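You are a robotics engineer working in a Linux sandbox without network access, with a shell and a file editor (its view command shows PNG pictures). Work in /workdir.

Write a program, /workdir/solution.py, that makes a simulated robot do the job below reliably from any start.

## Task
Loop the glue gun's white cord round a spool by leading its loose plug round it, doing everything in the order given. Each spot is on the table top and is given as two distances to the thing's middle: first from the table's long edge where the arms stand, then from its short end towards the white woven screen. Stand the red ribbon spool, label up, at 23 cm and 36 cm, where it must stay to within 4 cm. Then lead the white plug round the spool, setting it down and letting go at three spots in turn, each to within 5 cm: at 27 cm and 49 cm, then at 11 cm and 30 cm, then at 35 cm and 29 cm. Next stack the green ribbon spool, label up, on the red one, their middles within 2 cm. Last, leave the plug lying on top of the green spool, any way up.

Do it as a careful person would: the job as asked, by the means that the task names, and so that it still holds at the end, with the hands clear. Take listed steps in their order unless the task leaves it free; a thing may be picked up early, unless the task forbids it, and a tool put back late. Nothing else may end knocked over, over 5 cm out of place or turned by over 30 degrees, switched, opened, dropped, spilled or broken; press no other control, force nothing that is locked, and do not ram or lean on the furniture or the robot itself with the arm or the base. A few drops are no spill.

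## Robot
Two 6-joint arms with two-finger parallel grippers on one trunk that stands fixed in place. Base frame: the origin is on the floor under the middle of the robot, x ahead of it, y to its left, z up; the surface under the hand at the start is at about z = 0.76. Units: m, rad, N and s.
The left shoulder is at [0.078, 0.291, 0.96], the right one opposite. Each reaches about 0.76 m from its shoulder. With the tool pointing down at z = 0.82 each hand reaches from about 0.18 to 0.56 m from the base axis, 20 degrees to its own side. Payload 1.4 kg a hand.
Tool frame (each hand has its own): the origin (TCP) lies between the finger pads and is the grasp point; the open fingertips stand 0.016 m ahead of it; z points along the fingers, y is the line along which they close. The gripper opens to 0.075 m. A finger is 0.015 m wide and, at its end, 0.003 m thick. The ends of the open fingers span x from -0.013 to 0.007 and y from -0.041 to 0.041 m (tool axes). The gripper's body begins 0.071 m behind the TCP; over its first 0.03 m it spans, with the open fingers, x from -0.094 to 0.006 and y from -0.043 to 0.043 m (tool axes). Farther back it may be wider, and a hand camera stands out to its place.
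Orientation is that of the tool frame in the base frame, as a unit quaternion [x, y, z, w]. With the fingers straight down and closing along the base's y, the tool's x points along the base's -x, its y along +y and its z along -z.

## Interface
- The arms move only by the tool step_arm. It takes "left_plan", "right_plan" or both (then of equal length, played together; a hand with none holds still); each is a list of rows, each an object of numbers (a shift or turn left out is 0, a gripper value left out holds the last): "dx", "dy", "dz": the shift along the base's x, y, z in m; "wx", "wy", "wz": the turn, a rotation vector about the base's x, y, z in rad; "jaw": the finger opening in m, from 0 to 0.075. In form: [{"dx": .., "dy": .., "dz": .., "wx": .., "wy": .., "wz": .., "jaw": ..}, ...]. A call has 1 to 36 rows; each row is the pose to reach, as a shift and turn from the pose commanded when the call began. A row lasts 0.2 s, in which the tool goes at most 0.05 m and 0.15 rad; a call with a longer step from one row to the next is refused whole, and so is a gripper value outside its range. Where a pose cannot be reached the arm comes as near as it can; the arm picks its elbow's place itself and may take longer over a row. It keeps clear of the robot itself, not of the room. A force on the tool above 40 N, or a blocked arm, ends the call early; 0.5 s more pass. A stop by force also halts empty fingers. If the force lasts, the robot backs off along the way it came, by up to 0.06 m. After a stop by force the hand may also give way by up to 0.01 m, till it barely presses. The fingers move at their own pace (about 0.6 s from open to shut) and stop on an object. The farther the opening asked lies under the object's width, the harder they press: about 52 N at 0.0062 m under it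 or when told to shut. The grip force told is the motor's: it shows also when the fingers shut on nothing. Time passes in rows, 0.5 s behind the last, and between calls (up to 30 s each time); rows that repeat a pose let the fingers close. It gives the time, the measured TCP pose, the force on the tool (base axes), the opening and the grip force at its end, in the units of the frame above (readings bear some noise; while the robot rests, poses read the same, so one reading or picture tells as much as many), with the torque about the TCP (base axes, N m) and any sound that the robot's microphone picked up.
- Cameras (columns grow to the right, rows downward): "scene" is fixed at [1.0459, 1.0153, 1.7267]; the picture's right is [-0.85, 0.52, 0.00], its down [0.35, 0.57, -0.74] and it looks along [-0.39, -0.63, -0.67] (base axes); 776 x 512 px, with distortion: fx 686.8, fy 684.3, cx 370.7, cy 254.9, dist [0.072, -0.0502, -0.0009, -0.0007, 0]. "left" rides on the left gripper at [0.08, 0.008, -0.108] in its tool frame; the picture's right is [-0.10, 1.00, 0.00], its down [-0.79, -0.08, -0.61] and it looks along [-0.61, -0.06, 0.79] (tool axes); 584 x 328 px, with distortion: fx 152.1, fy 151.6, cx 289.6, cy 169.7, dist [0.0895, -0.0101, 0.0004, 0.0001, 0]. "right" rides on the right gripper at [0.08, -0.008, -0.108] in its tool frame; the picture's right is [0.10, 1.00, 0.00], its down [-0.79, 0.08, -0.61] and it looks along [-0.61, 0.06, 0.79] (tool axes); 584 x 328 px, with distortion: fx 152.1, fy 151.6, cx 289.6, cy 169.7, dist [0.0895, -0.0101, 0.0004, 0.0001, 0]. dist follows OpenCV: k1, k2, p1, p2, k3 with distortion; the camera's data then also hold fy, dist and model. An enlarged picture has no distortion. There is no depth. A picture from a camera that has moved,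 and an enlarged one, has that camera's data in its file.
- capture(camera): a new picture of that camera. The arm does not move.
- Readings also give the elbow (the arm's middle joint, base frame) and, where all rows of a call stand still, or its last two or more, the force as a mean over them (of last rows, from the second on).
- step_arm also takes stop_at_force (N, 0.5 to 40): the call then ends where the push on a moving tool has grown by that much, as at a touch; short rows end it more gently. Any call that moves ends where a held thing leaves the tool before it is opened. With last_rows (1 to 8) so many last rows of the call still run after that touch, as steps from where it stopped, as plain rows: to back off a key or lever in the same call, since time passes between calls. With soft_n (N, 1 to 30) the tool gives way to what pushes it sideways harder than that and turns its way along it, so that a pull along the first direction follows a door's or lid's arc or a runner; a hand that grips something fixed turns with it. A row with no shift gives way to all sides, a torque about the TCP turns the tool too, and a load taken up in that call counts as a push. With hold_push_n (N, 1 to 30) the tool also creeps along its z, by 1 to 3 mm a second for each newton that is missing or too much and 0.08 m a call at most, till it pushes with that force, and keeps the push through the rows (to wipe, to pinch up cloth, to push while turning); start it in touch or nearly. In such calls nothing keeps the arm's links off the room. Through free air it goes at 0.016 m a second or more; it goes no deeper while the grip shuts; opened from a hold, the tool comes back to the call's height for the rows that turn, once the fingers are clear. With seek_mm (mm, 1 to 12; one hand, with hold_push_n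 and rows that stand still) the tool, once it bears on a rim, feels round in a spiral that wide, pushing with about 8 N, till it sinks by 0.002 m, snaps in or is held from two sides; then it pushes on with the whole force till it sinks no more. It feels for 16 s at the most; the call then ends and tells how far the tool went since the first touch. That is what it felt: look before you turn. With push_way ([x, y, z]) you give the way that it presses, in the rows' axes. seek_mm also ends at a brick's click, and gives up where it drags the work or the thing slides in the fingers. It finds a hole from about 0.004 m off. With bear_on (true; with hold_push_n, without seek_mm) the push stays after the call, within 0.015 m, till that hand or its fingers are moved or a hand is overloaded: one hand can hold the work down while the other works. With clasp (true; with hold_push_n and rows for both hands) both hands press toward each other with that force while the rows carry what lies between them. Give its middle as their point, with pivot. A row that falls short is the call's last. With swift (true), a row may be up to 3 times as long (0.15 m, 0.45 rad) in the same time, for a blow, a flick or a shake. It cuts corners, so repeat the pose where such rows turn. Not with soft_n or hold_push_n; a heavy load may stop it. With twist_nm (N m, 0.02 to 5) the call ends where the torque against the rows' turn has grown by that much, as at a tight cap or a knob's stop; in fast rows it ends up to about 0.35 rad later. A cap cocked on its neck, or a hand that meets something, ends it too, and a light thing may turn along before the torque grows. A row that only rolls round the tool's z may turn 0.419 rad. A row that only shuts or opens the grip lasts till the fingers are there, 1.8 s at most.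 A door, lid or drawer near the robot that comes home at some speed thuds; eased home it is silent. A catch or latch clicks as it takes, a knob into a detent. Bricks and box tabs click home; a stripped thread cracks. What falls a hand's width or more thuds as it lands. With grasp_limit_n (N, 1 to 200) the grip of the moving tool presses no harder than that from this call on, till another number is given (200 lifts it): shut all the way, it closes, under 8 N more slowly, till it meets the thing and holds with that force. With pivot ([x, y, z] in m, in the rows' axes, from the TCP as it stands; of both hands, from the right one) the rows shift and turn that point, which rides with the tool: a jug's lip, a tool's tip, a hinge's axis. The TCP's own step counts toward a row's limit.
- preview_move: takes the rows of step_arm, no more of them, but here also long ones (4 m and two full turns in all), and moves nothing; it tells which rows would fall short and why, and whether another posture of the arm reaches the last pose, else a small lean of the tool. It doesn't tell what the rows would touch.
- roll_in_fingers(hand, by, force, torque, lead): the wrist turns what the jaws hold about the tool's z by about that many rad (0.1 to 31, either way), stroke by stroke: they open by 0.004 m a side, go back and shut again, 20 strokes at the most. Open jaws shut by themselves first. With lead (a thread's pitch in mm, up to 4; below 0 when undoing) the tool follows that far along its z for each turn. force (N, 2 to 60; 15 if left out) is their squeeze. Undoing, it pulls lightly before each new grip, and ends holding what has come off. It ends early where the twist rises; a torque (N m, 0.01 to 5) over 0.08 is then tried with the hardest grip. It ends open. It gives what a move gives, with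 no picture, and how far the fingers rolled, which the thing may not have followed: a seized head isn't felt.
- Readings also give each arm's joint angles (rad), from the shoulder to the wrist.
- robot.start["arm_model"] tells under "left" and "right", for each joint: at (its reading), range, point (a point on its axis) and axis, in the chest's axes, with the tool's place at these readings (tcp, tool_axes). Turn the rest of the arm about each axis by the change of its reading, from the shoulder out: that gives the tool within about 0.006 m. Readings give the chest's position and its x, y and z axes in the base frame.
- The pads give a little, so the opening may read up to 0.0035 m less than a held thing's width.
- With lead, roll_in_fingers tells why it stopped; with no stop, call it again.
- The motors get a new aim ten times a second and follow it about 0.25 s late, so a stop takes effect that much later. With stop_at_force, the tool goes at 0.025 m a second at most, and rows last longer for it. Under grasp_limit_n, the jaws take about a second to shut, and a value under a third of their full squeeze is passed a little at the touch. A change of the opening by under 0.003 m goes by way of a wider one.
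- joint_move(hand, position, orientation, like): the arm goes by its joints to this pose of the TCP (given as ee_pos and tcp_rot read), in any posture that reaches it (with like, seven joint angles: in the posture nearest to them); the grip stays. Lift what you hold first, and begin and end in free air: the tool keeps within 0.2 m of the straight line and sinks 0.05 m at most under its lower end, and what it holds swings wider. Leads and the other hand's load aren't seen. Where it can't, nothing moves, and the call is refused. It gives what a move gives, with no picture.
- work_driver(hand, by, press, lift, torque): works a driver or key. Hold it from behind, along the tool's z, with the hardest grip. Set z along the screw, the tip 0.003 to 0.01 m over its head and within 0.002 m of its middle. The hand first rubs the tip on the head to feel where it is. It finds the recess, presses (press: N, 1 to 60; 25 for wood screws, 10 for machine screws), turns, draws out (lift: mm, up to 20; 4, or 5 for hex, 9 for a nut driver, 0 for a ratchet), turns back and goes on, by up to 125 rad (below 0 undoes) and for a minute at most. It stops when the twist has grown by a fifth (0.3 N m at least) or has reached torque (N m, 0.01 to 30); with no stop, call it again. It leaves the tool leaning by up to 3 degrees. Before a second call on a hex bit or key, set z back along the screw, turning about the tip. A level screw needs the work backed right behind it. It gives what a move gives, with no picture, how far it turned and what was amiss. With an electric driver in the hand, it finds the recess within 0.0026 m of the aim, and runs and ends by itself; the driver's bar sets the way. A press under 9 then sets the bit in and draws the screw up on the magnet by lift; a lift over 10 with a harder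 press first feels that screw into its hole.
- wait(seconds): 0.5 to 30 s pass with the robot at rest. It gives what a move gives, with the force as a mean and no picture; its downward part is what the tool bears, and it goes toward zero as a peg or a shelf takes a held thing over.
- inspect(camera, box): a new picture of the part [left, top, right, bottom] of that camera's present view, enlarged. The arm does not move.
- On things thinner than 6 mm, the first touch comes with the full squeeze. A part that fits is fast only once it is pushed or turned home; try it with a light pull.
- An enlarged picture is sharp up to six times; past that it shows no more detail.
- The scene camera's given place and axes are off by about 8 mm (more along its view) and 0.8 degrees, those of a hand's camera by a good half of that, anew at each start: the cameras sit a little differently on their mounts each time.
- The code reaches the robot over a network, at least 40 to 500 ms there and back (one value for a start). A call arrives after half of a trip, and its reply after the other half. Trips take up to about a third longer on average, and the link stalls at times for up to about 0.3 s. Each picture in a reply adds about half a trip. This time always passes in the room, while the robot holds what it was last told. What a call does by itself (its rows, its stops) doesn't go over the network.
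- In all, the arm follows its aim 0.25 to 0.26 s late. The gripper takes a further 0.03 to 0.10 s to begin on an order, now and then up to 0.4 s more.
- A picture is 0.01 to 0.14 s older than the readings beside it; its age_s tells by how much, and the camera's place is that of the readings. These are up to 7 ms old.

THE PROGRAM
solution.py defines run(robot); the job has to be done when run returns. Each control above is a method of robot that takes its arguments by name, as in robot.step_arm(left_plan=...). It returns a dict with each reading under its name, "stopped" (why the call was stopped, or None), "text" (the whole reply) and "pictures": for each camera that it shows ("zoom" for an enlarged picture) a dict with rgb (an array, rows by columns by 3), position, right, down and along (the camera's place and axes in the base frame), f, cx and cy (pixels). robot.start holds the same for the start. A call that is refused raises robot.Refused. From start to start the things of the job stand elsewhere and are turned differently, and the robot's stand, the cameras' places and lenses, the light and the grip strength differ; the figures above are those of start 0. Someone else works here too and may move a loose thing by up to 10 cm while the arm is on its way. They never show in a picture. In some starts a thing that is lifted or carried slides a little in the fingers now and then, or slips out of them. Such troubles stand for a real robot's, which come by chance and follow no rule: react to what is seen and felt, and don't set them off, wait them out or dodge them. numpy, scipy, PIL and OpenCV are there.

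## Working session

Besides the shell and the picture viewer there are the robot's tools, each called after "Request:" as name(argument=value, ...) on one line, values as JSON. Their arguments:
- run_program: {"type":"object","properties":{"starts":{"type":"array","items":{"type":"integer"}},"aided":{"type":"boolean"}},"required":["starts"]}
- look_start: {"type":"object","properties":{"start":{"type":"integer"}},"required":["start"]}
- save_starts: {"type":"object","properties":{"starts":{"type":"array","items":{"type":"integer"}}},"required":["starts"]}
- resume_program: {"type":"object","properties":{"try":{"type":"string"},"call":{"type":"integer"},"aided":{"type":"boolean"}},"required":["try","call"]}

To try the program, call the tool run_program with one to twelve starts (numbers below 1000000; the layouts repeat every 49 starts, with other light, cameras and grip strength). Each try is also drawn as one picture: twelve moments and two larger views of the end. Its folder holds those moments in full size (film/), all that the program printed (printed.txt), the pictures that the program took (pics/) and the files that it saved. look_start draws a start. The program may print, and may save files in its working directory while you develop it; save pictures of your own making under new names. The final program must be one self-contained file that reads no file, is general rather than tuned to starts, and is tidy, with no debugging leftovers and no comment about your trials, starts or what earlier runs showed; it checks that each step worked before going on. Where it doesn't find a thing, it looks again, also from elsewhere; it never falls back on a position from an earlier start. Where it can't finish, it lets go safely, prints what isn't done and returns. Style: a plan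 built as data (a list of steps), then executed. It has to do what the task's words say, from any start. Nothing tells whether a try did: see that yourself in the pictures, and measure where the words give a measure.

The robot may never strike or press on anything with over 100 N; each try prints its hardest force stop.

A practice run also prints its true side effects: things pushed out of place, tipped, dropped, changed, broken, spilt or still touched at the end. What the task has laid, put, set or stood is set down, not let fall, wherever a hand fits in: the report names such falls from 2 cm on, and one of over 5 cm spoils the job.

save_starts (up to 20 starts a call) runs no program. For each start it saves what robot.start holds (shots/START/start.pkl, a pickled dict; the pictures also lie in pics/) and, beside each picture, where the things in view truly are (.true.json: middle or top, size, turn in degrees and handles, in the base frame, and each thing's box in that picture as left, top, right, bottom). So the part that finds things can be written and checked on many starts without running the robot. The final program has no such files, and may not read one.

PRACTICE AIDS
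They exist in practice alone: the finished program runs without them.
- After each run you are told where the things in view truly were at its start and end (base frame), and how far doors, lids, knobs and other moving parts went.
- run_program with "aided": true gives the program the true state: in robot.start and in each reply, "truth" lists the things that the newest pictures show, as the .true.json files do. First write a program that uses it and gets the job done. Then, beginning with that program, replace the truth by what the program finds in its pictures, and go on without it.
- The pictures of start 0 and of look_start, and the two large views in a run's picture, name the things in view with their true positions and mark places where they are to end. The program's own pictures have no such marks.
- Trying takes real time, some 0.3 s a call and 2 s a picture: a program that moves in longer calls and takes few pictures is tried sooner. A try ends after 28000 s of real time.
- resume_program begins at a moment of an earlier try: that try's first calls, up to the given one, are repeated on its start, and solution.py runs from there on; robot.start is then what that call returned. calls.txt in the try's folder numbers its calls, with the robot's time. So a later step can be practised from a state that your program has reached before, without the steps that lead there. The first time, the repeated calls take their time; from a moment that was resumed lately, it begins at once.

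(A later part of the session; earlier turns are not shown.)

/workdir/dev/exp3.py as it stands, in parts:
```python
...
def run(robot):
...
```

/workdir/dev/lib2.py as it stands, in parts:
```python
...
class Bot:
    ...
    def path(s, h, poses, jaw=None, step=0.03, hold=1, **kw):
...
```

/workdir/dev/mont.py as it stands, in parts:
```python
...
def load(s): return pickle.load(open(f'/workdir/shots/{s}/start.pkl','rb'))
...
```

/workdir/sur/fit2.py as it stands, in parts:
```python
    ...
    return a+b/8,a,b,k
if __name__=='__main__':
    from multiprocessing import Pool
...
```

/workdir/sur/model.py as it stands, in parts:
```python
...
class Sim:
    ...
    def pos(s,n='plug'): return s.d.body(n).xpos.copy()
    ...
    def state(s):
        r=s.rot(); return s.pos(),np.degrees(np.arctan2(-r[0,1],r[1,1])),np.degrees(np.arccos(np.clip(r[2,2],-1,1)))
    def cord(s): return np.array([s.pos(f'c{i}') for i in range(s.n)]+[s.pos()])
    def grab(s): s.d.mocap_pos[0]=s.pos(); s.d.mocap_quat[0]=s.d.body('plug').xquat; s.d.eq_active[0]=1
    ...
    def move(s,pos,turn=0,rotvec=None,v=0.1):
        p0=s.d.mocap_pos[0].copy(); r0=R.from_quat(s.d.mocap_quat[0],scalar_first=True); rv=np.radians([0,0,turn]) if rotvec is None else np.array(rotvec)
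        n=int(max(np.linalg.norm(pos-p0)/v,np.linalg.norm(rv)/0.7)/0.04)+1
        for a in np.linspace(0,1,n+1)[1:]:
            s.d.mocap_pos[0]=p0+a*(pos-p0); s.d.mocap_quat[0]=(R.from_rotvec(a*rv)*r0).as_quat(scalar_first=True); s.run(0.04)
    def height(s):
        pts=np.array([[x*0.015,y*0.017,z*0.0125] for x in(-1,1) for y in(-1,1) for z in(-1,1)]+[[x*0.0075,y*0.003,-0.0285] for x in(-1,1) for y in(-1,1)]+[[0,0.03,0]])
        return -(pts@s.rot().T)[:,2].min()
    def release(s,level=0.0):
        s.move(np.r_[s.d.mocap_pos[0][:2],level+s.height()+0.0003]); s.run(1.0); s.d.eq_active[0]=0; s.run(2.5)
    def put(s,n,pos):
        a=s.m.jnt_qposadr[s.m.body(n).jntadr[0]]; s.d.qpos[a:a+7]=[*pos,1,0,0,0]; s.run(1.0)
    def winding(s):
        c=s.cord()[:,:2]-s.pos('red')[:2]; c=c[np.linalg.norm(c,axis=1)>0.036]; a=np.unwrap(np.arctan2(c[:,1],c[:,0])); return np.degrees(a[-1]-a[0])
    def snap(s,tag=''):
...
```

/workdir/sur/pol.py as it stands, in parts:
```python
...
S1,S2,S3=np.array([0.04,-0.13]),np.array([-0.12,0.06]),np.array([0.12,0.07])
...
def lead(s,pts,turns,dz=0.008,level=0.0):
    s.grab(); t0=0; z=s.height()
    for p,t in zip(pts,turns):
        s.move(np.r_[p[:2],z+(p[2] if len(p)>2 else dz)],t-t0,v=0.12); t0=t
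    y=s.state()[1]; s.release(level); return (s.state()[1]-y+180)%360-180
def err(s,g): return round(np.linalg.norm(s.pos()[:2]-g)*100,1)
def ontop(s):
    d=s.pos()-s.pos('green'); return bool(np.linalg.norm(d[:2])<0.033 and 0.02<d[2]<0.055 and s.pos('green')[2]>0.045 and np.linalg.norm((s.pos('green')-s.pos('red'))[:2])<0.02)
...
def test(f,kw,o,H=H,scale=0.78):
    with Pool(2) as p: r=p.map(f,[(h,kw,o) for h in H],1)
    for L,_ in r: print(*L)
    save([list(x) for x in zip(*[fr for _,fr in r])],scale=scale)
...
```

```bash
cd /workdir && cat src/e_job.py; cat dev/rec.py dev/resume.py dev/truthplug.py dev/exp3.py dev/exp4.py
```

```text
# ---------------------------------------------------------------- the job

class Unfinished(Exception):
    """A step could not be done."""


Plug = namedtuple("Plug", "centre cord")  # the middle of its body, and the heading in which the cord leaves it
Carry = namedtuple("Carry", "hand grasp rots")


def clearance(pos, rot, opening, obstacles):
    """Least distance from the hand at these poses to the table, the plinth and upright cylinders."""
    points = pos[..., None, :] + hand_outline(opening) @ np.swapaxes(rot, -1, -2)
    least = np.minimum(points[..., 2] - TABLE_Z, np.maximum(points[..., 0] - PLINTH_X, points[..., 2] - 0.92))
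    for top, radius in obstacles:
        least = np.minimum(least, np.maximum(gap(points, top) - radius, points[..., 2] - top[2]) - 0.008)
    return least.min(-1)


class Job:
    def __init__(self, robot):
        self.link = Link(robot)
        self.hands = [Hand(self.link, name) for name in ("left", "right")]
        self.scene = View(robot.start["pictures"]["scene"])
        self.corner = self.table_axes = None
        self.spools = {}
        self.plug = None

    def spot(self, from_edge, from_end):
        return self.corner + np.array([from_edge, from_end]) @ self.table_axes

    def park(self, hand):
        place = at_height(hand.reach.base * [1, 1.25, 1] + [0.2, 0, 0], 0.98)
        if np.linalg.norm(hand.aim[0] - place) > 0.02:
            hand.travel(place, hand.reach.facing(place), OPEN)

    def take_turn(self, hand):
        for other in self.hands:
            if other is not hand:
                self.park(other)

    def obstacles(self, but=None):
        found = [(top, SPOOL_RADIUS) for colour, top in self.spools.items() if colour != but]
        if self.plug and but != "plug":
            found.append((self.plug.centre + 0.015 * UP, 0.025))
        return found

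    # ---- the table

    def measure_edge(self, hand, inward, places):
        """Find an edge from above, looking along it, then measure it with the fingers close over it."""
        along = np.cross(UP, inward) * (1 if inward[1] else -1)
        rot = tool_rotation(heading(along), 0.0, 0.0, 0.0)
        for place in places:
            hand.travel(place, rot, OPEN)
            hand.look(hand.pose()[0], 0.05)
            rough = table_edge(hand.look(), inward, place + 0.1 * along, 0.25)
            if rough is None:
                continue
            over = place - rough[1] * ((place - rough[0]) @ rough[1] - 0.04)
            hand.travel(at_height(over, TABLE_Z + 0.06), rot)
            hand.look(hand.pose()[0], 0.05)
            edge = table_edge(hand.look(), inward, over + 0.03 * along, 0.14)
            note("edge", rough, edge)
            if edge is not None:
                return over - edge[1] * ((over - edge[0]) @ edge[1]), edge[1]
        raise Unfinished("the table's edges were not found")

    def measure_table(self):
        hand = self.hands[0]
        self.take_turn(hand)
        on_end, from_end = self.measure_edge(hand, -np.eye(3)[1], np.array([[0.4, 0.4, 0.95], [0.34, 0.52, 0.98], [0.45, 0.3, 0.98]]))
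        places = on_end * [0, 1, 0] + np.array([[0.28, -0.33, 0.95], [0.34, -0.25, 1.0], [0.24, -0.4, 1.0]])
        on_edge, inward = self.measure_edge(hand, np.eye(3)[0], places)
        inward = unit(inward + np.cross(UP, from_end))
        self.table_axes = np.array([inward, np.cross(inward, UP)])
        self.corner = at_height(on_edge + self.table_axes[1] * ((on_end - on_edge) @ self.table_axes[1]), TABLE_Z)
        note("corner", self.corner, np.degrees(heading(inward)), "goal", self.spot(0.23, 0.36))

    # ---- spools

    def search_views(self):
        """Pictures of the whole work place: the fixed camera's first, then the hands' from several places."""
        yield View(self.link.robot.capture(camera="scene")["pictures"]["scene"])
        for hand, spot in ((1, (0.2, 0.6)), (0, (0.22, 0.3)), (1, (0.3, 0.48)), (0, (0.28, 0.45))):
            hand, place = self.hands[hand], at_height(self.spot(*spot), 0.95)
            self.take_turn(hand)
            rot = hand.reach.facing(place, 0.15)
            hand.travel(place, rot, OPEN)
            yield hand.look()

    def search_spool(self, colour):
        for view in self.search_views():
            middle = at_height(self.spot(0.27, 0.45), TABLE_Z + SPOOL_HEIGHT)
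            top = spot_spool(view, colour, table_colour(view), middle, (0.3, 0.42))
            if top is not None:
                self.spools[colour] = top
                return
        raise Unfinished(f"the {colour} spool was not found")

    def see_spool(self, hand, colour, wide=False):
        """Measure a spool with the hand camera where it stands now; the middle of its top, or None."""
        guess = self.spools[colour]
        view = hand.look() if wide else hand.look(guess, 0.06)
        white = table_colour(view)
        rough = spot_spool(view, colour, white, guess, 0.16)
        if rough is None:
            return None if wide else self.see_spool(hand, colour, True)
        if wide or gap(rough, guess) > 0.03:
            view, guess = hand.look(rough, 0.07), rough
        found = measure_spool(view, colour, white, guess)
        note("spool", colour, found)
        if found is None:
            self.spools[colour] = rough
            return None
        self.spools[colour] = found[0]
        return found[0]

    def plan_spool(self, colour, goal):
        """The hand and its orientations for taking the spool and for standing its top at goal, or None."""
        best = (np.inf, None)
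        lean, toward = np.meshgrid(np.arange(0, 0.9, 0.04), np.arange(-1.2, 1.21, 0.15), indexing="ij")
        for hand in self.hands:
            ends = []
            for top in (self.spools[colour], goal):
                rot = tool_rotation(heading(top - hand.reach.base) + toward, lean, 0.0, 0.0)
                pos = top - SPOOL_GRIP * UP + np.zeros_like(rot[..., 0])
                spare = np.minimum(hand.reach.spare(pos, rot), hand.reach.spare(pos + 0.06 * UP, rot) + 0.006)
                others = [o for o in self.obstacles(colour) if gap(o[0], top) > 0.02]
                cost = 0.4 * abs(toward) + 20 * np.maximum(0.03 - spare, 0)
                cost += 100 * np.maximum(0.002 - clearance(pos, rot, OPEN, others), 0)
                cost = np.where(spare > 0.012, cost, np.inf)
                ends.append((cost.min(1), rot[np.arange(len(rot)), cost.argmin(1)]))
            total = ends[0][0] + ends[1][0] + lean[:, 0]
            if total.min() < best[0]:
                best = (total.min(), (hand, ends[0][1][total.argmin()], ends[1][1][total.argmin()]))
        return best[1]

    def grip_spool(self, hand, colour, rot):
        """Centre the open fingers over the spool, lower them round it and shut them."""
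        planned = self.spools[colour]
        hand.travel(planned + 0.05 * UP, rot, OPEN)
        top = self.see_spool(hand, colour)
        if top is None or gap(top, planned) > 0.05:
            return False
        for _ in range(5):
            hover = top + 0.028 * UP
            hand.follow([(hover, rot)], 0.015) if _ == 0 else None
            hand.settle(hover, rot, (0.004, 0.0008, 0.005))
            top = self.see_spool(hand, colour)
            if top is None or gap(top, planned) > 0.05:
                return False
            off = (top - hand.pose()[0]) * FLAT @ rot
            note("  off", off)
            if abs(off[1]) < 0.0013 and abs(off[0]) < 0.005:
                break
        grip = top - SPOOL_GRIP * UP
        hand.shift((grip - hand.pose()[0]) * UP, 0.008)
        for _ in range(3):
            short = (grip - hand.pose()[0])[2]
            if short > -0.003 or hand.aim[0][2] < grip[2] - 0.018:
                break
            hand.shift(short * UP)
        note("  at", hand.pose()[0] - grip)
        if hand.pose()[0][2] < grip[2] + 0.008:
            hand.set_jaw(0.0, SPOOL_FORCE)
            note("  opening", hand.opening())
            if hand.opening() > 2 * SPOOL_RADIUS - 0.006:
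                return True
            hand.set_jaw(OPEN)
        hand.follow([(top + 0.05 * UP, rot)], 0.015)
        return False

    def set_down(self, hand, level):
        """Lower the hand towards a level until what it holds bears on something."""
        hand.shift(UP * min(level + 0.006 - hand.pose()[0][2], 0.0), 0.008)
        for _ in range(8):
            before = hand.pose()[0][2]
            hand.shift(-0.004 * UP)
            now = hand.pose()[0][2]
            note("  down", now - level, before - now, hand.aim[0][2] - now)
            if now < level - 0.012 or (before - now < 0.0015 and hand.aim[0][2] < now - 0.008):
                break

    def move_spool(self, colour, goal, onto=None):
        """Carry a spool low over the table and stand it with its top at goal."""
        plan = self.plan_spool(colour, goal)
        if plan is None:
            raise Unfinished(f"the {colour} spool is out of reach")
        hand, take, put = plan
        note("PLAN", colour, hand.name, np.degrees(np.arccos(-take[2, 2])))
        self.take_turn(hand)
        if not self.grip_spool(hand, colour, take):
            return None
        pos, rot = hand.pose()
        held = rot.T @ (self.spools[colour] - pos)
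        lift = max(pos[2] + 0.03, goal[2] + 0.02)
        end = goal - put @ held
        hand.follow([(at_height(pos, lift), take), (at_height(end, lift), put)], 0.02)
        self.spools[colour] = hand.pose()[0] + hand.pose()[1] @ held
        hand.look(self.spools[colour], 0.06)
        hand.settle(at_height(end, lift), put, (0.003, 0.003, 0.01))
        self.set_down(hand, end[2])
        hand.set_jaw(OPEN)
        self.spools[colour] = hand.pose()[0] + hand.pose()[1] @ held
        hand.shift(0.075 * UP, 0.012)
        return self.see_spool(hand, colour)

    # ---- the plug

    def plan_carry(self, hands, way, turns, other=None):
        """The best hand, grasp and orientations for carrying the plug through the places of way; or None.

        turns holds how far the plug should have turned at each place; other is the other hand's balls.
        """
        plug, obstacles, best = self.plug, self.obstacles("plug"), (np.inf, None)
        side = turn_z(plug.cord)[:, 1]
        flip, lean = (g.ravel() for g in np.meshgrid([0, np.pi], np.arange(-1.2, 1.21, 0.1)))
        square = Rotation.from_rotvec(np.outer(lean, side)).as_matrix() @ tool_rotation(plug.cord + flip, 0, 0, 0)
        twist, tip = (g.ravel() for g in np.meshgrid(np.arange(-0.5, 0.51, 0.1), np.arange(-0.8, 0.81, 0.1)))
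        skews = Rotation.from_rotvec(np.outer(twist, UP) + np.outer(tip, np.cross(side, UP)))
        short = np.arange(-2.4, 2.41, 0.15)
        carried = turn_z(turns + np.outer(short, np.linspace(0, 1, len(way) + 1)[1:]))[None] @ square[:, None, None]
        grasps = skews.as_matrix()[None] @ square[:, None]
        for hand in hands:
            def strain(pos, rot, opening):
                spare = hand.reach.spare(pos, rot)
                cost = np.where(spare > 0.002, 20 * np.maximum(0.02 - spare, 0), np.inf)
                cost += 100 * np.maximum(0.008 - clearance(pos, rot, opening, obstacles), 0)
                balls = hand.reach.balls(pos, rot)
                cost += 40 * np.maximum(np.minimum(0.13 + BALLS - balls[..., 0], 0.24 - abs(balls[..., 1])), 0).max(-1)
                if other is not None:
                    apart = np.linalg.norm(balls[..., None, :] - other, axis=-1) - BALLS[:, None] - BALLS
                    cost += 40 * np.maximum(0.01 - apart.min((-1, -2)), 0)
                return cost

            pos = plug.centre - grasps @ PLUG_GRIP
            take = np.maximum(strain(pos, grasps, PLUG_OPEN), strain(pos + back_off(grasps), grasps, PLUG_OPEN))
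            take += skews.magnitude() + 2 * np.maximum(skews.magnitude() - 0.3, 0)
            poses = way - carried @ PLUG_GRIP
            last = carried[:, :, -1]
            put = strain(poses, carried, 0.035).max(-1) + strain(poses[:, :, -1] + back_off(last), last, PLUG_OPEN)
            rolls = hand.reach.wrist_angles(poses, carried)[..., 3]
            put += np.where((abs(np.diff(rolls)) < 2).all(-1), 0.8 * short ** 2, np.inf)
            jump = abs(hand.reach.wrist_angles(pos, grasps)[..., 3, None] - rolls[:, None, :, 0]) > 2
            total = np.where(jump, np.inf, take[:, :, None] + put[:, None] + 0.4 * abs(lean)[:, None, None])
            i, j, k = np.unravel_index(total.argmin(), total.shape)
            note("  plan", hand.name, total.min(), "take/put", take[i, j], put[i, k], "lean twist tip short", np.degrees([lean[i], twist[j], tip[j], short[k]]).round())
            if total.min() < best[0]:
                best = (total.min(), Carry(hand, grasps[i, j], carried[i, k]))
        return best[1]

    def steadying_pose(self, hand, lean=0.8):
        """Where a hand's shut fingertips rest on the red spool, the hand leaning away to its own side."""
        away = np.radians(100 if hand.name == "left" else -115)
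        rot = tool_rotation(away + np.pi, lean, 0.0, 0.0)
        return self.spools["red"] - rot @ FINGERTIP, rot

    def steady(self, hand):
        """Press on the red spool, so that the cord cannot drag it along."""
        pos, rot = self.steadying_pose(hand)
        hand.travel(pos + 0.04 * UP - 0.08 * rot[:, 2], rot, OPEN)
        self.see_spool(hand, "red")
        pos, rot = self.steadying_pose(hand)
        hand.follow([(pos + 0.02 * UP, rot)], jaw=0.0)
        hand.settle(pos + 0.02 * UP, rot, (0.005, 0.005, 0.01), 2)
        self.set_down(hand, pos[2])
        hand.shift(-0.004 * UP)

    def grip_plug(self, hand, rot):
        """Bring the fingers round the plug's body and shut them; True if they hold it."""
        planned = self.plug
        hand.travel(planned.centre - rot @ PLUG_GRIP + 1.8 * back_off(rot), rot, PLUG_OPEN)
        self.see_plug(hand)
        if gap(self.plug.centre, planned.centre) > 0.03 or abs(wrap(self.plug.cord - planned.cord)) > 0.35:
            return False
        hover = self.plug.centre - rot @ PLUG_GRIP + 0.8 * back_off(rot)
        hand.follow([(hover, rot)])
        hand.settle(hover, rot, (0.004, 0.004, 0.005))
        self.see_plug(hand)
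        grip = self.plug.centre - rot @ PLUG_GRIP
        hand.shift(grip - hand.pose()[0])
        hand.settle(grip, rot, (0.004, 0.005, 0.003), 2)
        hand.set_jaw(0.0, PLUG_FORCE)
        note("  opening", hand.opening(), hand.pose()[0] - grip)
        if hand.opening() > 0.02:
            return True
        hand.set_jaw(PLUG_OPEN)
        hand.shift(back_off(rot))
        return False

    def move_plug(self, way, turns, goal, hands, helper=None):
        """Carry the plug through the places of way and set it down on the surface at goal."""
        other = helper.reach.balls(*self.steadying_pose(helper)) if helper else None
        carry = self.plan_carry(hands, way, np.array(turns), other)
        if carry is None:
            raise Unfinished("the plug is out of reach")
        hand, height = carry.hand, self.plug.centre[2] - TABLE_Z
        self.take_turn(hand)
        if not self.grip_plug(hand, carry.grasp):
            return False
        self.see_plug(hand)
        if helper:
            self.steady(helper)
        poses = list(zip(way - carry.rots @ PLUG_GRIP, carry.rots))
        ok = hand.follow(poses)
        end, rot = poses[-1]
        hand.settle(end, rot, (0.004, 0.004, 0.01), 2)
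        self.see_plug(hand)
        self.set_down(hand, end[2] - way[-1][2] + goal[2] + height)
        note("  carried", ok, hand.opening())
        self.see_plug(hand)
        hand.set_jaw(PLUG_OPEN)
        hand.follow([(hand.aim[0] + 1.8 * back_off(rot), rot)], ease=True)
        self.see_plug(hand)
        if helper:
            helper.shift(0.03 * UP)
            self.park(helper)
        return gap(self.plug.centre, goal) < 0.03

    def round_red(self, polar):
        """Places for the plug's middle at angles (degrees from the table's cross axis) and distances from the red spool."""
        angles, radii = np.array(polar).T
        ways = turn_z(np.radians(angles) + heading(self.table_axes[0]))[:, :, 0]
        return at_height(self.spools["red"], self.plug.centre[2] + 0.008) + radii[:, None] * ways


def back_off(rot):
    return 0.02 * UP - 0.035 * rot[..., 2]


SPOOL_GRIP, SPOOL_FORCE = 0.011, 20
PLUG_GRIP, PLUG_OPEN, PLUG_FORCE = np.array([-0.003, 0.0, 0.005]), 0.062, 30


# ---- development recorder
import pickle as _pickle, traceback as _tb
_LOG=open('log.txt','w'); _DATA=[]; _TRUTH={}
np.set_printoptions(precision=4,suppress=True,linewidth=200)
def note(*a):
    print(*[round(x,4) if isinstance(x,float) else x for x in a],file=_LOG); _LOG.flush()
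class _Rec:
    def __init__(s,r): s._r=r; s.start=r.start; s.Refused=r.Refused; s.last=r.start; s.tag=''; s.n=0
    def __getattr__(s,name):
        f=getattr(s._r,name)
        def call(**kw):
            r=f(**kw); s.n+=1
            if 'time_s' in r: s.last=r
            if r.get('stopped'): note('   STOP',name,r['stopped'])
            extra=[l for l in r['text'].split('\n') if 'sound' in l or 'short' in l or 'heard' in l]
            if extra: note('   TEXT',extra[0][:10],extra[0][-95:])
            for t in r.get('truth') or []:
                if t['name']=='glue gun plug': _TRUTH['plug']=t
            for k,p in r.get('pictures',{}).items():
                cam=kw.get('camera',k); q=dict(p); q['rgb']=None
                q['jpg']=cv2.imencode('.png',p['rgb'])[1]
                _DATA.append(dict(n=s.n,cam=cam,zoom=k=='zoom',tag=_tb.extract_stack()[-4].name+'/'+_tb.extract_stack()[-3].name,pic=q,t=s.last['time_s'],
                    truth=[t for t in r.get('truth') or [] if t['name'] in('glue gun plug','ribbon spool','craft table far end')],
                    pose=None if cam=='scene' else (np.array(s.last[cam+'_ee_pos']),Rotation.from_quat(s.last[cam+'_tcp_rot']).as_matrix()),
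                    opening=None if cam=='scene' else s.last[cam+'_opening']))
            return r
        return call

def resumed(robot,layout):
    class R: pass
    robot=_Rec(robot)
    robot.start=_pickle.load(open(f'/workdir/shots/{layout}/start.pkl','rb'))
    j=Job(robot); j.link.reading=robot.wait(seconds=0.5)
    for h in j.hands: h.aim=h.pose()
    return robot,j
def snap(j,tag):
    r=j.link.robot.capture(camera='scene'); _DATA[-1]['tag']=tag
    t=_TRUTH['plug']; note(tag,'plug',t['centre'],t['yaw'],t['tilt'],[x['centre'] for x in r['truth'] if x['name']=='ribbon spool'],[(x['centre'],x['yaw']) for x in r['truth'] if x['name'] in('hot glue gun','wooden slat')],'call',j.link.robot.n)
def see_plug(self,hand):
    if hand is None:
        self.link.robot.capture(camera='scene')
    else:
        hand.look(self.plug.centre if gap(self.plug.centre,hand.pose()[0])<0.07 else hand.pose()[0],0.06)
    t=_TRUTH['plug']; C=np.array(t['centre']); C[2]+=0.008*np.cos(np.radians(t['tilt']))
    self.plug=Plug(C,np.radians(t['yaw']+90))
    note('   PLUG',t['centre'],t['yaw'],t['tilt'], [x['centre'] for x in _DATA[-1]['truth'] if x['name']=='ribbon spool'],'call',self.link.robot.n)
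Job.see_plug=see_plug
def nudge(j,goal,hands=None,helper=None):
    for i in range(1):
        if gap(j.plug.centre,goal)<0.035: return
        note('NUDGE')
        way=np.array([j.plug.centre+0.008*UP,at_height(goal,j.plug.centre[2]+0.008)])
        j.move_plug(way,[0,0],goal,hands or j.hands,helper)
def run(robot):
    robot=_Rec(robot)
    try:
        j=Job(robot); j.measure_table(); j.search_spool('red'); j.search_spool('green'); j.see_plug(None)
        left,right=j.hands
        for i in range(4):
            if j.move_spool('red',j.spot(0.23,0.36)+SPOOL_HEIGHT*UP) is not None: break
        j.see_plug(None)
        g=j.spot(0.27,0.49); note('SPOT1',g)
        for i in range(3):
            z=j.plug.centre[2]
            way=np.array([j.plug.centre+0.03*UP,at_height(g,z+0.06)+[-0.03,-0.01,0],at_height(g,z+0.01)])
            if j.move_plug(way,[0,0,0],g,j.hands) or gap(j.plug.centre,g)<0.08: break
        nudge(j,g); snap(j,'spot1')
        g=j.spot(0.11,0.30); note('SPOT2',g)
        way=np.r_[j.round_red([(-80,0.13),(-110,0.115),(-140,0.115),(-165,0.15),(-188,0.17)]),[at_height(g,j.plug.centre[2]+0.008)]]
        j.move_plug(way,np.radians([0,0,0,-5,-15,-45]),g,[right],left); snap(j,'spot2')
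        nudge(j,g,[right],left)
        g=j.spot(0.35,0.29); note('SPOT3',g)
        way=np.r_[j.round_red([(-210,0.135),(-235,0.16),(-260,0.18),(-285,0.185),(-310,0.17)]),[at_height(g,j.plug.centre[2]+0.008)]]
        j.move_plug(way,np.radians([0,-25,-55,-85,-115,-145]),g,[left],right); snap(j,'spot3')
        nudge(j,g,[left],right)
        j.take_turn(left); p,r=j.steadying_pose(left,0.2); left.travel(p+0.06*UP,r,OPEN); j.see_spool(left,'red')
        for i in range(4):
            if j.move_spool('green',at_height(j.spools['red'],TABLE_Z+2*SPOOL_HEIGHT),'red') is not None: break
        for h in j.hands: j.park(h)
        j.see_plug(None); snap(j,'stacked')
        g=at_height(j.spools['green'],TABLE_Z+2*SPOOL_HEIGHT); dz=2*SPOOL_HEIGHT+0.02
        way=np.array([j.plug.centre+dz*UP,at_height(g,j.plug.centre[2]+dz)])
        j.move_plug(way,np.radians([-10,-60]),g,j.hands)
        for h in j.hands: j.park(h)
        snap(j,'end')
        note('shifts',[np.median(h.shifts,0) for h in j.hands],[np.std(h.shifts,0) for h in j.hands])
    finally:
        _pickle.dump(_DATA,open('data.pkl','wb'))
def run(robot):
    robot,j=resumed(robot,0)
    try:
        h=j.hands[1]; p0,r0=h.pose(); note(np.degrees(h.reach.wrist_angles(p0,r0)))
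        def go(x,y,dz,turn,step=0.015):
            h.follow([(np.array([x,y,p0[2]+dz]),turn_z(np.radians(turn))@r0)],step); snap(j,f'{x} {y} {dz} {turn}')
        go(0.44,-0.02,0.01,30)
        go(0.30,0.0,0.01,40)
        go(0.20,0.02,0.01,50)
        go(0.28,0.02,0.01,40)
        go(0.36,0.0,0.01,30)
        go(0.46,-0.03,0.01,20)
        go(0.36,0.0,0.15,30)
        go(0.22,0.0,0.25,30)
        go(0.22,0.1,0.35,30)
        go(0.25,0.15,0.2,10)
        go(0.27,0.17,0.1,0)
        go(0.31,0.15,0.01,-20)
    finally:
        _pickle.dump(_DATA,open('data.pkl','wb'))
```

View /workdir/start0/pics/000_scene.png

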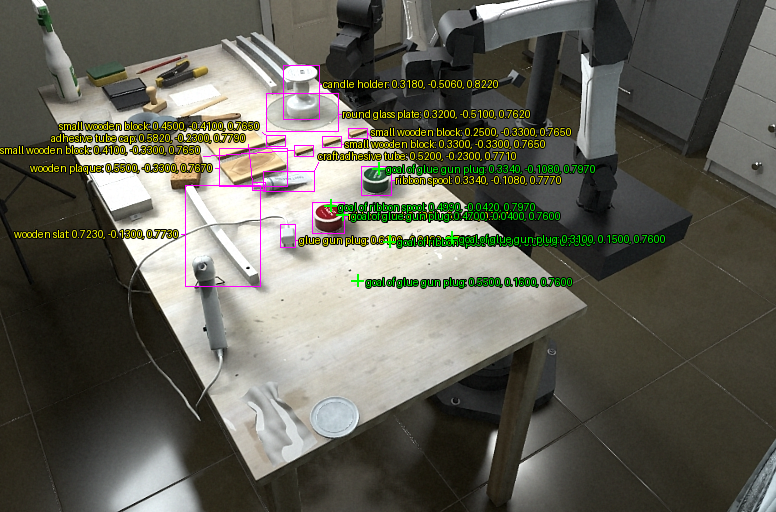

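```bash
cd /workdir && cat dev/stages.py dev/brief.py; ls runs/016_start0 runs/016_start0/film; python3 dev/stages.py spot1,spot2,spot3,stacked,end runs/016_start0 runs/016_start10 runs/016_start11
```

```text
import sys; sys.path.insert(0,'/workdir/dev')
from sheet import *
for f in ('a_head','b_view'): exec(open(f'/workdir/src/{f}.py').read())
ims=[];L=[]; tags=sys.argv[1].split(',')
for r in sys.argv[2:]:
  D=data(r)
  for t in tags:
    d=[d for d in D if d['cam']=='scene' and d['tag']==t]
    if not d: ims.append(np.zeros((10,10,3))); L.append(''); continue
    d=d[-1]; v=View(d['pic']); c=v.project(np.array([0.55,0.03,0.76])).astype(int)
    ims.append(np.pad(v.rgb,((200,200),(200,200),(0,0)))[c[1]+200-100:c[1]+200+100,c[0]+200-160:c[0]+200+160]); L.append(r[5:]+' '+t)
sheet(ims,w=400,cols=len(tags),labels=L,aspect=0.625)
import sys,re,ast,numpy as np
for run in sys.argv[1:]:
    print('==',run); out=[]; L=open(run+'/log.txt').read().split('\n'); txt=0
    for i,l in enumerate(L):
        if l.startswith(('SPOT','NUDGE')): print(*out); out=[re.sub(r' +0\.76 +','',l)]
        elif 'TEXT' in l:
            if not txt: out.append('!'+re.sub(r'.*row \d+: ','',l)[:34])
            txt=1; continue
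        elif 'STOP' in l: out.append('!'+l[17:70])
        elif '  opening 0.0 ' in l: out.append('MISS')
        elif '  carried' in l:
            P=[re.match(r' +PLUG (\[.*?\]) (\S+) (\S+) (\[.*\]) call (\d+)',x) for x in L[i+1:i+12]]; P=[p for p in P if p][:2]
            out.append(' => '.join(f'{p[1]} {float(p[2]):.0f}/{p[3]}' for p in P)+f' c{P[0][5]}')
        elif re.match('(spot|stacked|end)',l): out.append('spools '+re.search(r'\d (\[\[.*?\]\])',l)[1].replace(' ',''))
        elif '  plan' in l: out.append(l[7]+'%.1f'%float(l.split()[2])+re.sub(r'[. ]+',' ',l[l.index('['):]))
        txt=0
    print(*out)
runs/016_start0:
calls.txt
data.pkl
film
film.png
log.txt
pics
printed.txt
solution.py

runs/016_start0/film:
00_0s.png
01_18s.png
02_30s.png
03_47s.png
04_69s.png
05_86s.png
06_114s.png
07_130s.png
08_166s.png
09_196s.png
10_221s.png
11_241s.png
```

View /workdir/dev/a.png

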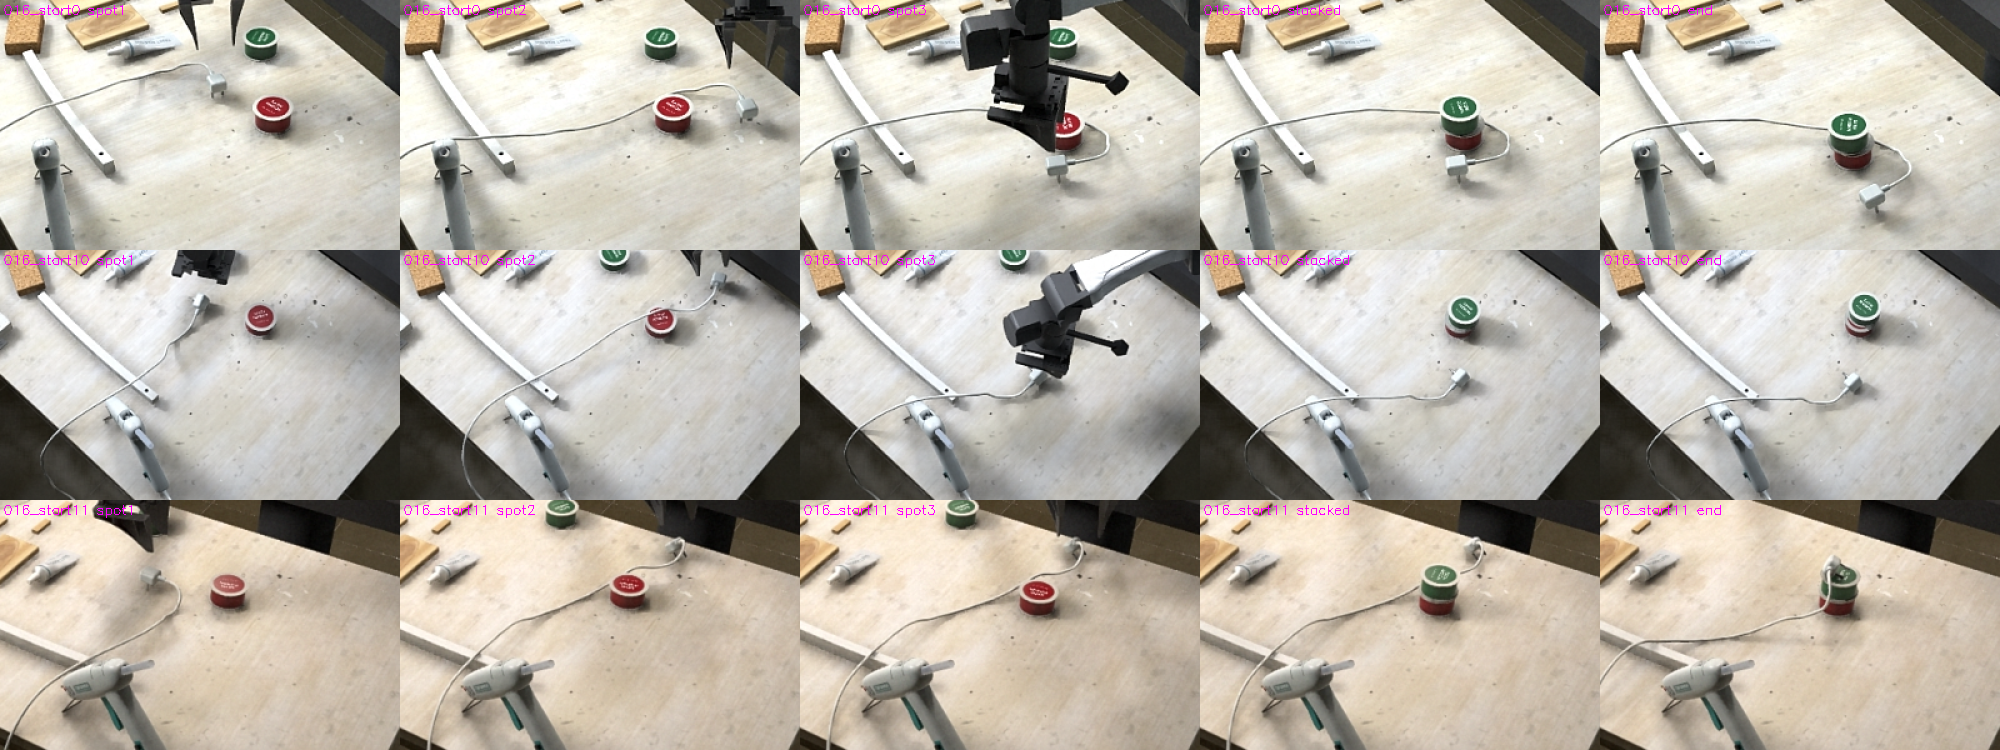

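```bash
cd /workdir && cat sur/model.py sur/pol.py; cat runs/016_start0/printed.txt | tail -20; cat shots/0/pics/*scene.true.json | head -c 3000
```

```text
"""Own rough model of cord, plug and spools. Frame: red spool's goal is the origin, table top z=0."""
import numpy as np, mujoco, cv2
from scipy.spatial.transform import Rotation as R
from scipy.interpolate import CubicSpline
P0=dict(EI=1.9e-3,w=0.03,mp=0.03,ms=0.016,mu=0.35,muc=0.7,mus=0.5,damp=0.15,seg=0.036,pin=0.0065,deep=0.26)
def rest_curve(px,py,yaw,deep):
    c=np.radians(yaw+90); d=np.array([np.cos(c),np.sin(c),0]); P=np.array([px,py,0.029])
    e=P+0.03*d; k=e+0.04*d-[0,0,0.004]
    h=abs((np.degrees(c)+180)%360-180)
    ys=k[1]+0.02*d[1]-0.01
    pts=[e,e+0.02*d,k]
    if h>100:
        s=np.sign(d[1]) or 1
        pts+=[[k[0]+0.012,k[1]+s*0.025*min(1,(180-h)/40),0.008]]
        pts+=[[0.5*(k[0]+0.293)+0.02,k[1]+s*0.035*min(1,(180-h)/40),0.004]]
    elif k[0]<0.2: pts+=[[0.5*(k[0]+0.293),0.5*(k[1]+ys)+0.01*d[1],0.008]]
    ye=min(ys-0.04,-0.17)
    if k[0]<0.27: pts+=[[0.293,ys,0.031]]
    pts+=[[0.39,min(0.5*(ys+ye),-0.135),0.018],[0.475,ye,0.004],[0.515,ye+0.01,-0.06],[0.52,ye+0.06,-0.75*deep],[0.52,0.02,-deep],[0.515,0.16,-0.65*deep],[0.495,0.205,-0.03],[0.46,0.19,0.01],[0.43,0.14,0.016]]
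    pts=np.array(pts,float); t=np.r_[0,np.cumsum(np.linalg.norm(np.diff(pts,axis=0),axis=1))]
    q=CubicSpline(t,pts)(np.linspace(0,t[-1],600)); return P,q
class Sim:
    def __init__(s,px,py,yaw,red=(0,0),green=(-0.1,-0.2),**kw):
        p=s.p={**P0,**kw}
        P,q=rest_curve(px,py,yaw,p['deep']); L=np.r_[0,np.cumsum(np.linalg.norm(np.diff(q,axis=0),axis=1))]; s.L=L[-1]
        n=int(round(L[-1]/p['seg'])); q=np.stack([np.interp(np.linspace(0,L[-1],n+1),L,q[:,i]) for i in range(3)],1)[::-1]; l=L[-1]/n
        f=lambda v:' '.join('%.6f'%x for x in v); k=p['EI']/l
        x=''
        for i in range(n):
            x+=f'<body name="c{i}" pos="{f(q[i]-(q[i-1] if i else 0))}"><joint type="ball" stiffness="{k}" damping="{k*p["damp"]}" armature="2e-6"/><geom type="capsule" size="0.0025" fromto="0 0 0 {f(q[i+1]-q[i])}" mass="{p["w"]*l}" priority="2" friction="{p["muc"]}" contype="2" conaffinity="1"/>'
        x+=f'''<body name="plug" pos="{f(P-q[n-1])}" euler="0 0 {yaw}"><geom type="box" size="0.015 0.017 0.0125" mass="{p['mp']*0.9}"/>
        <geom type="box" size="0.001 0.003 0.008" pos="{p['pin']} 0 -0.0205" mass="{p['mp']*0.05}"/><geom type="box" size="0.001 0.003 0.008" pos="-{p['pin']} 0 -0.0205" mass="{p['mp']*0.05}"/>
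        <geom type="capsule" size="0.004" fromto="0 0.017 0 0 0.028 0" mass="0.0005" contype="2" conaffinity="1"/></body>'''+'</body>'*n
        sp=lambda nm,c:f'''<body name="{nm}" pos="{c[0]} {c[1]} 0.017"><freejoint/><geom type="cylinder" size="0.031 0.015" mass="{p['ms']*0.8}"/><geom type="cylinder" priority="1" friction="{p['mus']}" size="0.035 0.001" pos="0 0 0.016" mass="{p['ms']*0.1}"/><geom type="cylinder" priority="1" friction="{p['mus']}" size="0.035 0.001" pos="0 0 -0.016" mass="{p['ms']*0.1}"/></body>'''
        xml=f'''<mujoco><option timestep="0.004" integrator="implicitfast" cone="elliptic" impratio="10"><flag multiccd="enable"/></option><default><geom friction="{p['mu']} 0.005 0.0001" solref="0.01 1" solimp="0.95 0.99 0.001"/></default><worldbody>
        <geom type="box" size="0.35 0.8 0.015" pos="0.12 -0.44 -0.015"/><geom type="box" size="0.0125 0.18 0.013" pos="0.293 -0.22 0.013"/>
        <geom type="capsule" size="0.002" fromto="0.345 -0.085 0.002 0.375 -0.06 0.05"/><geom type="capsule" size="0.002" fromto="0.395 -0.098 0.002 0.375 -0.06 0.05"/><geom type="capsule" size="0.002" fromto="0.395 -0.098 0.002 0.345 -0.085 0.002"/>
        <geom type="capsule" size="0.012" fromto="0.365 -0.1 0.045 0.395 0.0 0.13"/><geom type="capsule" size="0.013" fromto="0.39 0 0.1 0.42 0.1 0.02"/>
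        {x}{sp('red',red)}{sp('green',green)}<body name="hand" mocap="true"/><body name="hold" mocap="true"/></worldbody>
        <equality><weld body1="hand" body2="plug" active="false" solref="0.01 1" relpose="0 0 0 1 0 0 0" torquescale="0.1"/><weld body1="hold" body2="red" active="false" relpose="0 0 0 1 0 0 0" solref="0.01 1" torquescale="0.1"/></equality></mujoco>'''
        s.m=mujoco.MjModel.from_xml_string(xml); s.d=mujoco.MjData(s.m); s.n=n; s.frames=[]; s.maxred=0; s.red0=np.array(red); s.run(1.5)
    def run(s,t):
        for _ in range(max(1,int(t/0.04))): mujoco.mj_step(s.m,s.d,10)
        s.maxred=max(s.maxred,np.linalg.norm(s.pos('red')[:2]-s.red0))
    def pos(s,n='plug'): return s.d.body(n).xpos.copy()
    def rot(s,n='plug'): return s.d.body(n).xmat.reshape(3,3).copy()
    def state(s):
        r=s.rot(); return s.pos(),np.degrees(np.arctan2(-r[0,1],r[1,1])),np.degrees(np.arccos(np.clip(r[2,2],-1,1)))
    def cord(s): return np.array([s.pos(f'c{i}') for i in range(s.n)]+[s.pos()])
    def grab(s): s.d.mocap_pos[0]=s.pos(); s.d.mocap_quat[0]=s.d.body('plug').xquat; s.d.eq_active[0]=1
    def hold(s,on): s.d.mocap_pos[1]=s.pos('red'); s.d.mocap_quat[1]=s.d.body('red').xquat; s.d.eq_active[1]=on; s.run(0.04 if on else 1.5)
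    def move(s,pos,turn=0,rotvec=None,v=0.1):
        p0=s.d.mocap_pos[0].copy(); r0=R.from_quat(s.d.mocap_quat[0],scalar_first=True); rv=np.radians([0,0,turn]) if rotvec is None else np.array(rotvec)
        n=int(max(np.linalg.norm(pos-p0)/v,np.linalg.norm(rv)/0.7)/0.04)+1
        for a in np.linspace(0,1,n+1)[1:]:
            s.d.mocap_pos[0]=p0+a*(pos-p0); s.d.mocap_quat[0]=(R.from_rotvec(a*rv)*r0).as_quat(scalar_first=True); s.run(0.04)
    def height(s):
        pts=np.array([[x*0.015,y*0.017,z*0.0125] for x in(-1,1) for y in(-1,1) for z in(-1,1)]+[[x*0.0075,y*0.003,-0.0285] for x in(-1,1) for y in(-1,1)]+[[0,0.03,0]])
        return -(pts@s.rot().T)[:,2].min()
    def release(s,level=0.0):
        s.move(np.r_[s.d.mocap_pos[0][:2],level+s.height()+0.0003]); s.run(1.0); s.d.eq_active[0]=0; s.run(2.5)
    def put(s,n,pos):
        a=s.m.jnt_qposadr[s.m.body(n).jntadr[0]]; s.d.qpos[a:a+7]=[*pos,1,0,0,0]; s.run(1.0)
    def winding(s):
        c=s.cord()[:,:2]-s.pos('red')[:2]; c=c[np.linalg.norm(c,axis=1)>0.036]; a=np.unwrap(np.arctan2(c[:,1],c[:,0])); return np.degrees(a[-1]-a[0])
    def snap(s,tag=''):
        im=np.full((260,330,3),255,np.uint8); T=lambda p:(int(130+p[0]*400),int(150-p[1]*400))
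        cv2.rectangle(im,T((-0.23,0.36)),T((0.47,-0.4)),(200,200,200),1); cv2.rectangle(im,T((0.28,-0.04)),T((0.305,-0.4)),(150,150,150),1); cv2.line(im,T((0.37,-0.09)),T((0.42,0.1)),(150,150,150),3)
        for g in((0.04,-0.13),(-0.12,0.06),(0.12,0.07),): cv2.circle(im,T(g),20,(225,225,225),1)
        cv2.circle(im,T((0,0)),1,(0,0,0),-1); cv2.circle(im,T(s.pos('red')),14,(0,0,220),1); cv2.circle(im,T(s.pos('green')),14,(0,160,0),1)
        c=s.cord()
        for a,b in zip(c,c[1:]):
            z=(a[2]+b[2])/2; cv2.line(im,T(a),T(b),(180,180,180) if z<-0.003 else (0,0,0) if z<0.006 else (255,80,0) if z<0.034 else (200,0,255),2)
        r=s.rot(); P=s.pos(); cv2.circle(im,T(P),6,(0,120,255),-1); cv2.line(im,T(P),T(P-0.04*r[:,2]),(0,0,0),1)
        cv2.putText(im,f'{tag} t{s.state()[2]:.0f} z{P[2]*1000:.0f}',(2,12),0,0.42,(0,0,0),1); s.frames.append(im)
def save(rows,out='/workdir/dev/a.png',scale=1.0):
    n=max(map(len,rows)); im=np.vstack([np.hstack(r+[r[0]*0]*(n-len(r))) for r in rows]); cv2.imwrite(out,cv2.resize(im,None,fx=scale,fy=scale,interpolation=cv2.INTER_AREA))
import os; os.environ['OMP_NUM_THREADS']='1'
from model import *
import sys
from multiprocessing import Pool
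S1,S2,S3=np.array([0.04,-0.13]),np.array([-0.12,0.06]),np.array([0.12,0.07])
def pol(a,r): return r*np.array([np.cos(np.radians(a)),np.sin(np.radians(a))])
def lead(s,pts,turns,dz=0.008,level=0.0):
    s.grab(); t0=0; z=s.height()
    for p,t in zip(pts,turns):
        s.move(np.r_[p[:2],z+(p[2] if len(p)>2 else dz)],t-t0,v=0.12); t0=t
    y=s.state()[1]; s.release(level); return (s.state()[1]-y+180)%360-180
def err(s,g): return round(np.linalg.norm(s.pos()[:2]-g)*100,1)
def ontop(s):
    d=s.pos()-s.pos('green'); return bool(np.linalg.norm(d[:2])<0.033 and 0.02<d[2]<0.055 and s.pos('green')[2]>0.045 and np.linalg.norm((s.pos('green')-s.pos('red'))[:2])<0.02)
def basic(a):
    h,kw,o=a
    s=Sim(0.19,-0.11,h+270,**kw); L=[h]
    def nudge(g):
        for i in range(2):
            if err(s,g)>3: lead(s,[g],[0]); L.append(f'n{err(s,g)}')
    lead(s,[np.r_[s.pos()[:2],0.03],np.r_[S1+[-0.03,-0.01],0.06],S1],[0,0,0]); L.append(err(s,S1)); nudge(S1)
    s.hold(1); r=lead(s,o['p2']+[S2],o['t2']); L+=['|',err(s,S2),f'r{r:.0f}']; nudge(S2); s.hold(0); L.append(f'red{s.maxred*100:.1f}'); s.snap(f'h{h}')
    s.hold(1); r=lead(s,o['p3']+[S3],o['t3']); L+=['|',err(s,S3),f'r{r:.0f}']; nudge(S3); s.hold(0); L+=[f'red{s.maxred*100:.1f}',f'w{s.winding():.0f}']; s.snap()
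    s.put('green',s.pos('red')+[0,0,0.0345]); g=s.pos('green')[:2]
    r=lead(s,[np.r_[s.pos()[:2],0.085],np.r_[g,0.085]],o['t4'],level=0.068); L+=['|',ontop(s),f'r{r:.0f}',f'red{s.maxred*100:.1f}',f'w{s.winding():.0f}']; s.snap()
    return L,s.frames
H=[-165,-110,-55,0,50,95,150]
def test(f,kw,o,H=H,scale=0.78):
    with Pool(2) as p: r=p.map(f,[(h,kw,o) for h in H],1)
    for L,_ in r: print(*L)
    save([list(x) for x in zip(*[fr for _,fr in r])],scale=scale)
O=dict(p2=[pol(-110,.115),pol(-140,.115),pol(-165,.15),pol(-188,.17)],t2=[0,0,-5,-15,-45],p3=[pol(-240,.17),pol(-265,.24),pol(-285,.24),pol(-310,.19)],t3=[-30,-55,-85,-120,-155],t4=[-10,-60])
{"time_s": 0.0, "things": [{"name": "ribbon spool", "centre": [0.499, -0.042, 0.777], "size": [0.07, 0.07, 0.034], "yaw": 89.0, "tilt": 0, "foot_top_z": [0.76, 0.794], "box": [312, 202, 344, 233]}, {"name": "craft table far end", "top": [0.55, 0.23, 0.76], "size": [0.66, 0.4], "yaw": 0.0}, {"name": "glue gun plug", "centre": [0.61, -0.019, 0.78], "size": [0.03, 0.034, 0.041], "yaw": 156.0, "tilt": 1, "foot_top_z": [0.76, 0.801], "box": [280, 224, 295, 247]}, {"name": "craft table", "top": [0.66, -0.5, 0.76], "size": [0.42, 0.98], "yaw": 0.0}, {"name": "ribbon spool", "centre": [0.334, -0.108, 0.777], "size": [0.07, 0.07, 0.034], "yaw": 39.0, "tilt": 0, "foot_top_z": [0.76, 0.794], "box": [361, 166, 391, 195]}, {"name": "small wooden block", "centre": [0.33, -0.33, 0.765], "size": [0.048, 0.016, 0.01], "yaw": 0.0, "tilt": 0, "foot_top_z": [0.76, 0.769], "box": [322, 136, 341, 147]}, {"name": "craft adhesive tube", "centre": [0.52, -0.23, 0.771], "size": [0.051, 0.033, 0.141], "yaw": 90.0, "tilt": 82, "foot_top_z": [0.745, 0.797], "box": [263, 171, 314, 191]}, {"name": "small wooden block", "centre": [0.25, -0.33, 0.765], "size":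 [0.048, 0.016, 0.01], "yaw": 0.0, "tilt": 0, "foot_top_z": [0.76, 0.769], "box": [348, 128, 367, 138]}, {"name": "small wooden block", "centre": [0.41, -0.33, 0.765], "size": [0.048, 0.016, 0.01], "yaw": 0.0, "tilt": 0, "foot_top_z": [0.76, 0.769], "box": [294, 145, 313, 156]}, {"name": "adhesive tube cap", "centre": [0.582, -0.23, 0.779], "size": [0.017, 0.017, 0.027], "yaw": 90.0, "tilt": 82, "foot_top_z": [0.769, 0.789], "box": [252, 182, 265, 190]}, {"name": "wooden plaque", "centre": [0.55, -0.33, 0.767], "size": [0.14, 0.09, 0.014], "yaw": 0.0, "tilt": 0, "foot_top_z": [0.76, 0.774], "box": [219, 148, 287, 186]}, {"name": "small wooden block", "centre": [0.45, -0.41, 0.765], "size": [0.048, 0.016, 0.01], "yaw": 0.0, "tilt": 0, "foot_top_z": [0.76, 0.769], "box": [266, 135, 285, 146]}, {"name": "candle holder", "centre": [0.318, -0.506, 0.822], "size": [0.09, 0.09, 0.116], "yaw": 0.0, "tilt": 0, "foot_top_z": [0.764, 0.88], "box": [283, 65, 319, 119]}, {"name": "round glass plate", "centre": [0.32, -0.51, 0.762], "size": [0.2, 0.2, 0.004], "yaw": 0.0, "tilt": 0, "foot_top_z": [0.76, 0.764], "box": [266, 93, 338, 131]}, {"name": "wooden slat", "centre": [0.723, -0.13, 0.773], "size": [0.358, 0.025, 0.026], "yaw": 90.0, "tilt": 0, "foot_top_z": [0.76, 0.786], "box": [185, 185, 260, 286]}]}
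```

```bash
cd /workdir/sur && cat > p2.py <<'EOF'
from pol import *
import pickle,copy,os,time
def start(h,kw,green=(-0.1,0.3)):
    s=Sim(0.19,-0.11,h+270,green=green,**kw)
    fn=f'/tmp/s1_{h}_{sorted(kw.items())}.pkl'
    if os.path.exists(fn):
        s.d.qpos[:]=pickle.load(open(fn,'rb')); s.d.qvel[:]=0; s.run(0.2)
    else:
        lead(s,[np.r_[s.pos()[:2],0.03],np.r_[S1+[-0.03,-0.01],0.04],S1],[0,0,0])
        for i in range(2):
            if err(s,S1)>3: lead(s,[S1],[0])
        pickle.dump(s.d.qpos.copy(),open(fn,'wb'))
    s.maxred=0; return s
def Lfree(s):
    c=s.cord(); i=np.argmin(np.linalg.norm(c[8:,:2]-[0.37,-0.11],axis=1)+np.maximum(-c[8:,2],0))+8
    return np.linalg.norm(np.diff(c[i:],axis=0),axis=1).sum()
def go(s,P,snapat=(),level=0.0):
    s.grab(); t0=0; z=s.height()
    for i,p in enumerate(P):
        s.move(np.r_[p[:2],z+(p[3] if len(p)>3 else 0.008)],p[2]-t0,v=0.12); t0=p[2]
        if i in snapat: s.snap(f'L{Lfree(s):.2f}')
    y=s.state()[1]; s.release(level); return (s.state()[1]-y+180)%360-180
def f6(a):
    h,kw,o=a; s=start(h,kw); L=[f'{h:4d}']
    red=lambda:f'red{s.maxred*100:.1f}'
    r=go(s,o['P2'],o['s2']); L+=['|',err(s,S2),f'r{r:.0f}',red(),f'L{Lfree(s):.2f}']; s.snap(f'h{h}')
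    r=go(s,o['P3'],o['s3']); L+=['|',err(s,S3),f'r{r:.0f}',red(),f'L{Lfree(s):.2f}',f'w{s.winding():.0f}']; s.snap()
    s.put('green',s.pos('red')+[0,0,0.0345]); g=s.pos('green')[:2]; p=s.pos()
    r=go(s,[[p[0],p[1],o['t4'][0],0.085],[g[0],g[1],o['t4'][1],0.085]],level=0.068); L+=['|',ontop(s),f'r{r:.0f}',red(),f'w{s.winding():.0f}']; s.snap()
    return L,s.frames
if __name__=='__main__':
    t=time.time()
    o=dict(P2=[[-0.05,-0.15,-20],[-0.17,-0.12,-90],[-0.19,0.0,-150],[-0.19,0.07,-180],[-0.13,0.055,-130],[-0.12,0.05,-85]],s2=[3],
           P3=[[-0.14,0.08,-60],[-0.1,0.14,-130],[0.0,0.13,-150],[0.09,0.1,-130],[0.1,0.09,-90]],s3=[2],t4=[0,20])
    test(f6,{},o,scale=0.72); print(time.time()-t)
EOF
python3 p2.py
```

```text
-165 | 1.9 r2 red3.0 L0.67 | 8.4 r24 red10.9 L0.67 w-237 | False r-17 red13.4 w-230
-110 | 1.0 r3 red2.0 L0.63 | 3.1 r0 red7.8 L0.63 w-337 | False r4 red11.1 w-185
 -55 | 2.1 r13 red1.3 L0.60 | 4.7 r19 red7.1 L0.60 w-300 | False r42 red10.0 w-238
   0 | 0.4 r-5 red3.1 L0.53 | 4.7 r5 red14.6 L0.53 w-233 | True r-2 red14.6 w-109
  50 | 0.8 r-1 red6.9 L0.60 | 2.9 r-0 red20.6 L0.60 w-262 | False r40 red20.7 w-21
  95 | 1.0 r0 red8.0 L0.64 | 2.4 r1 red25.5 L0.42 w-178 | False r-17 red26.1 w56
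 150 | 1.8 r6 red5.7 L0.64 | 2.9 r-0 red23.2 L0.53 w-172 | False r-7 red23.2 w-143
31.222583293914795
```

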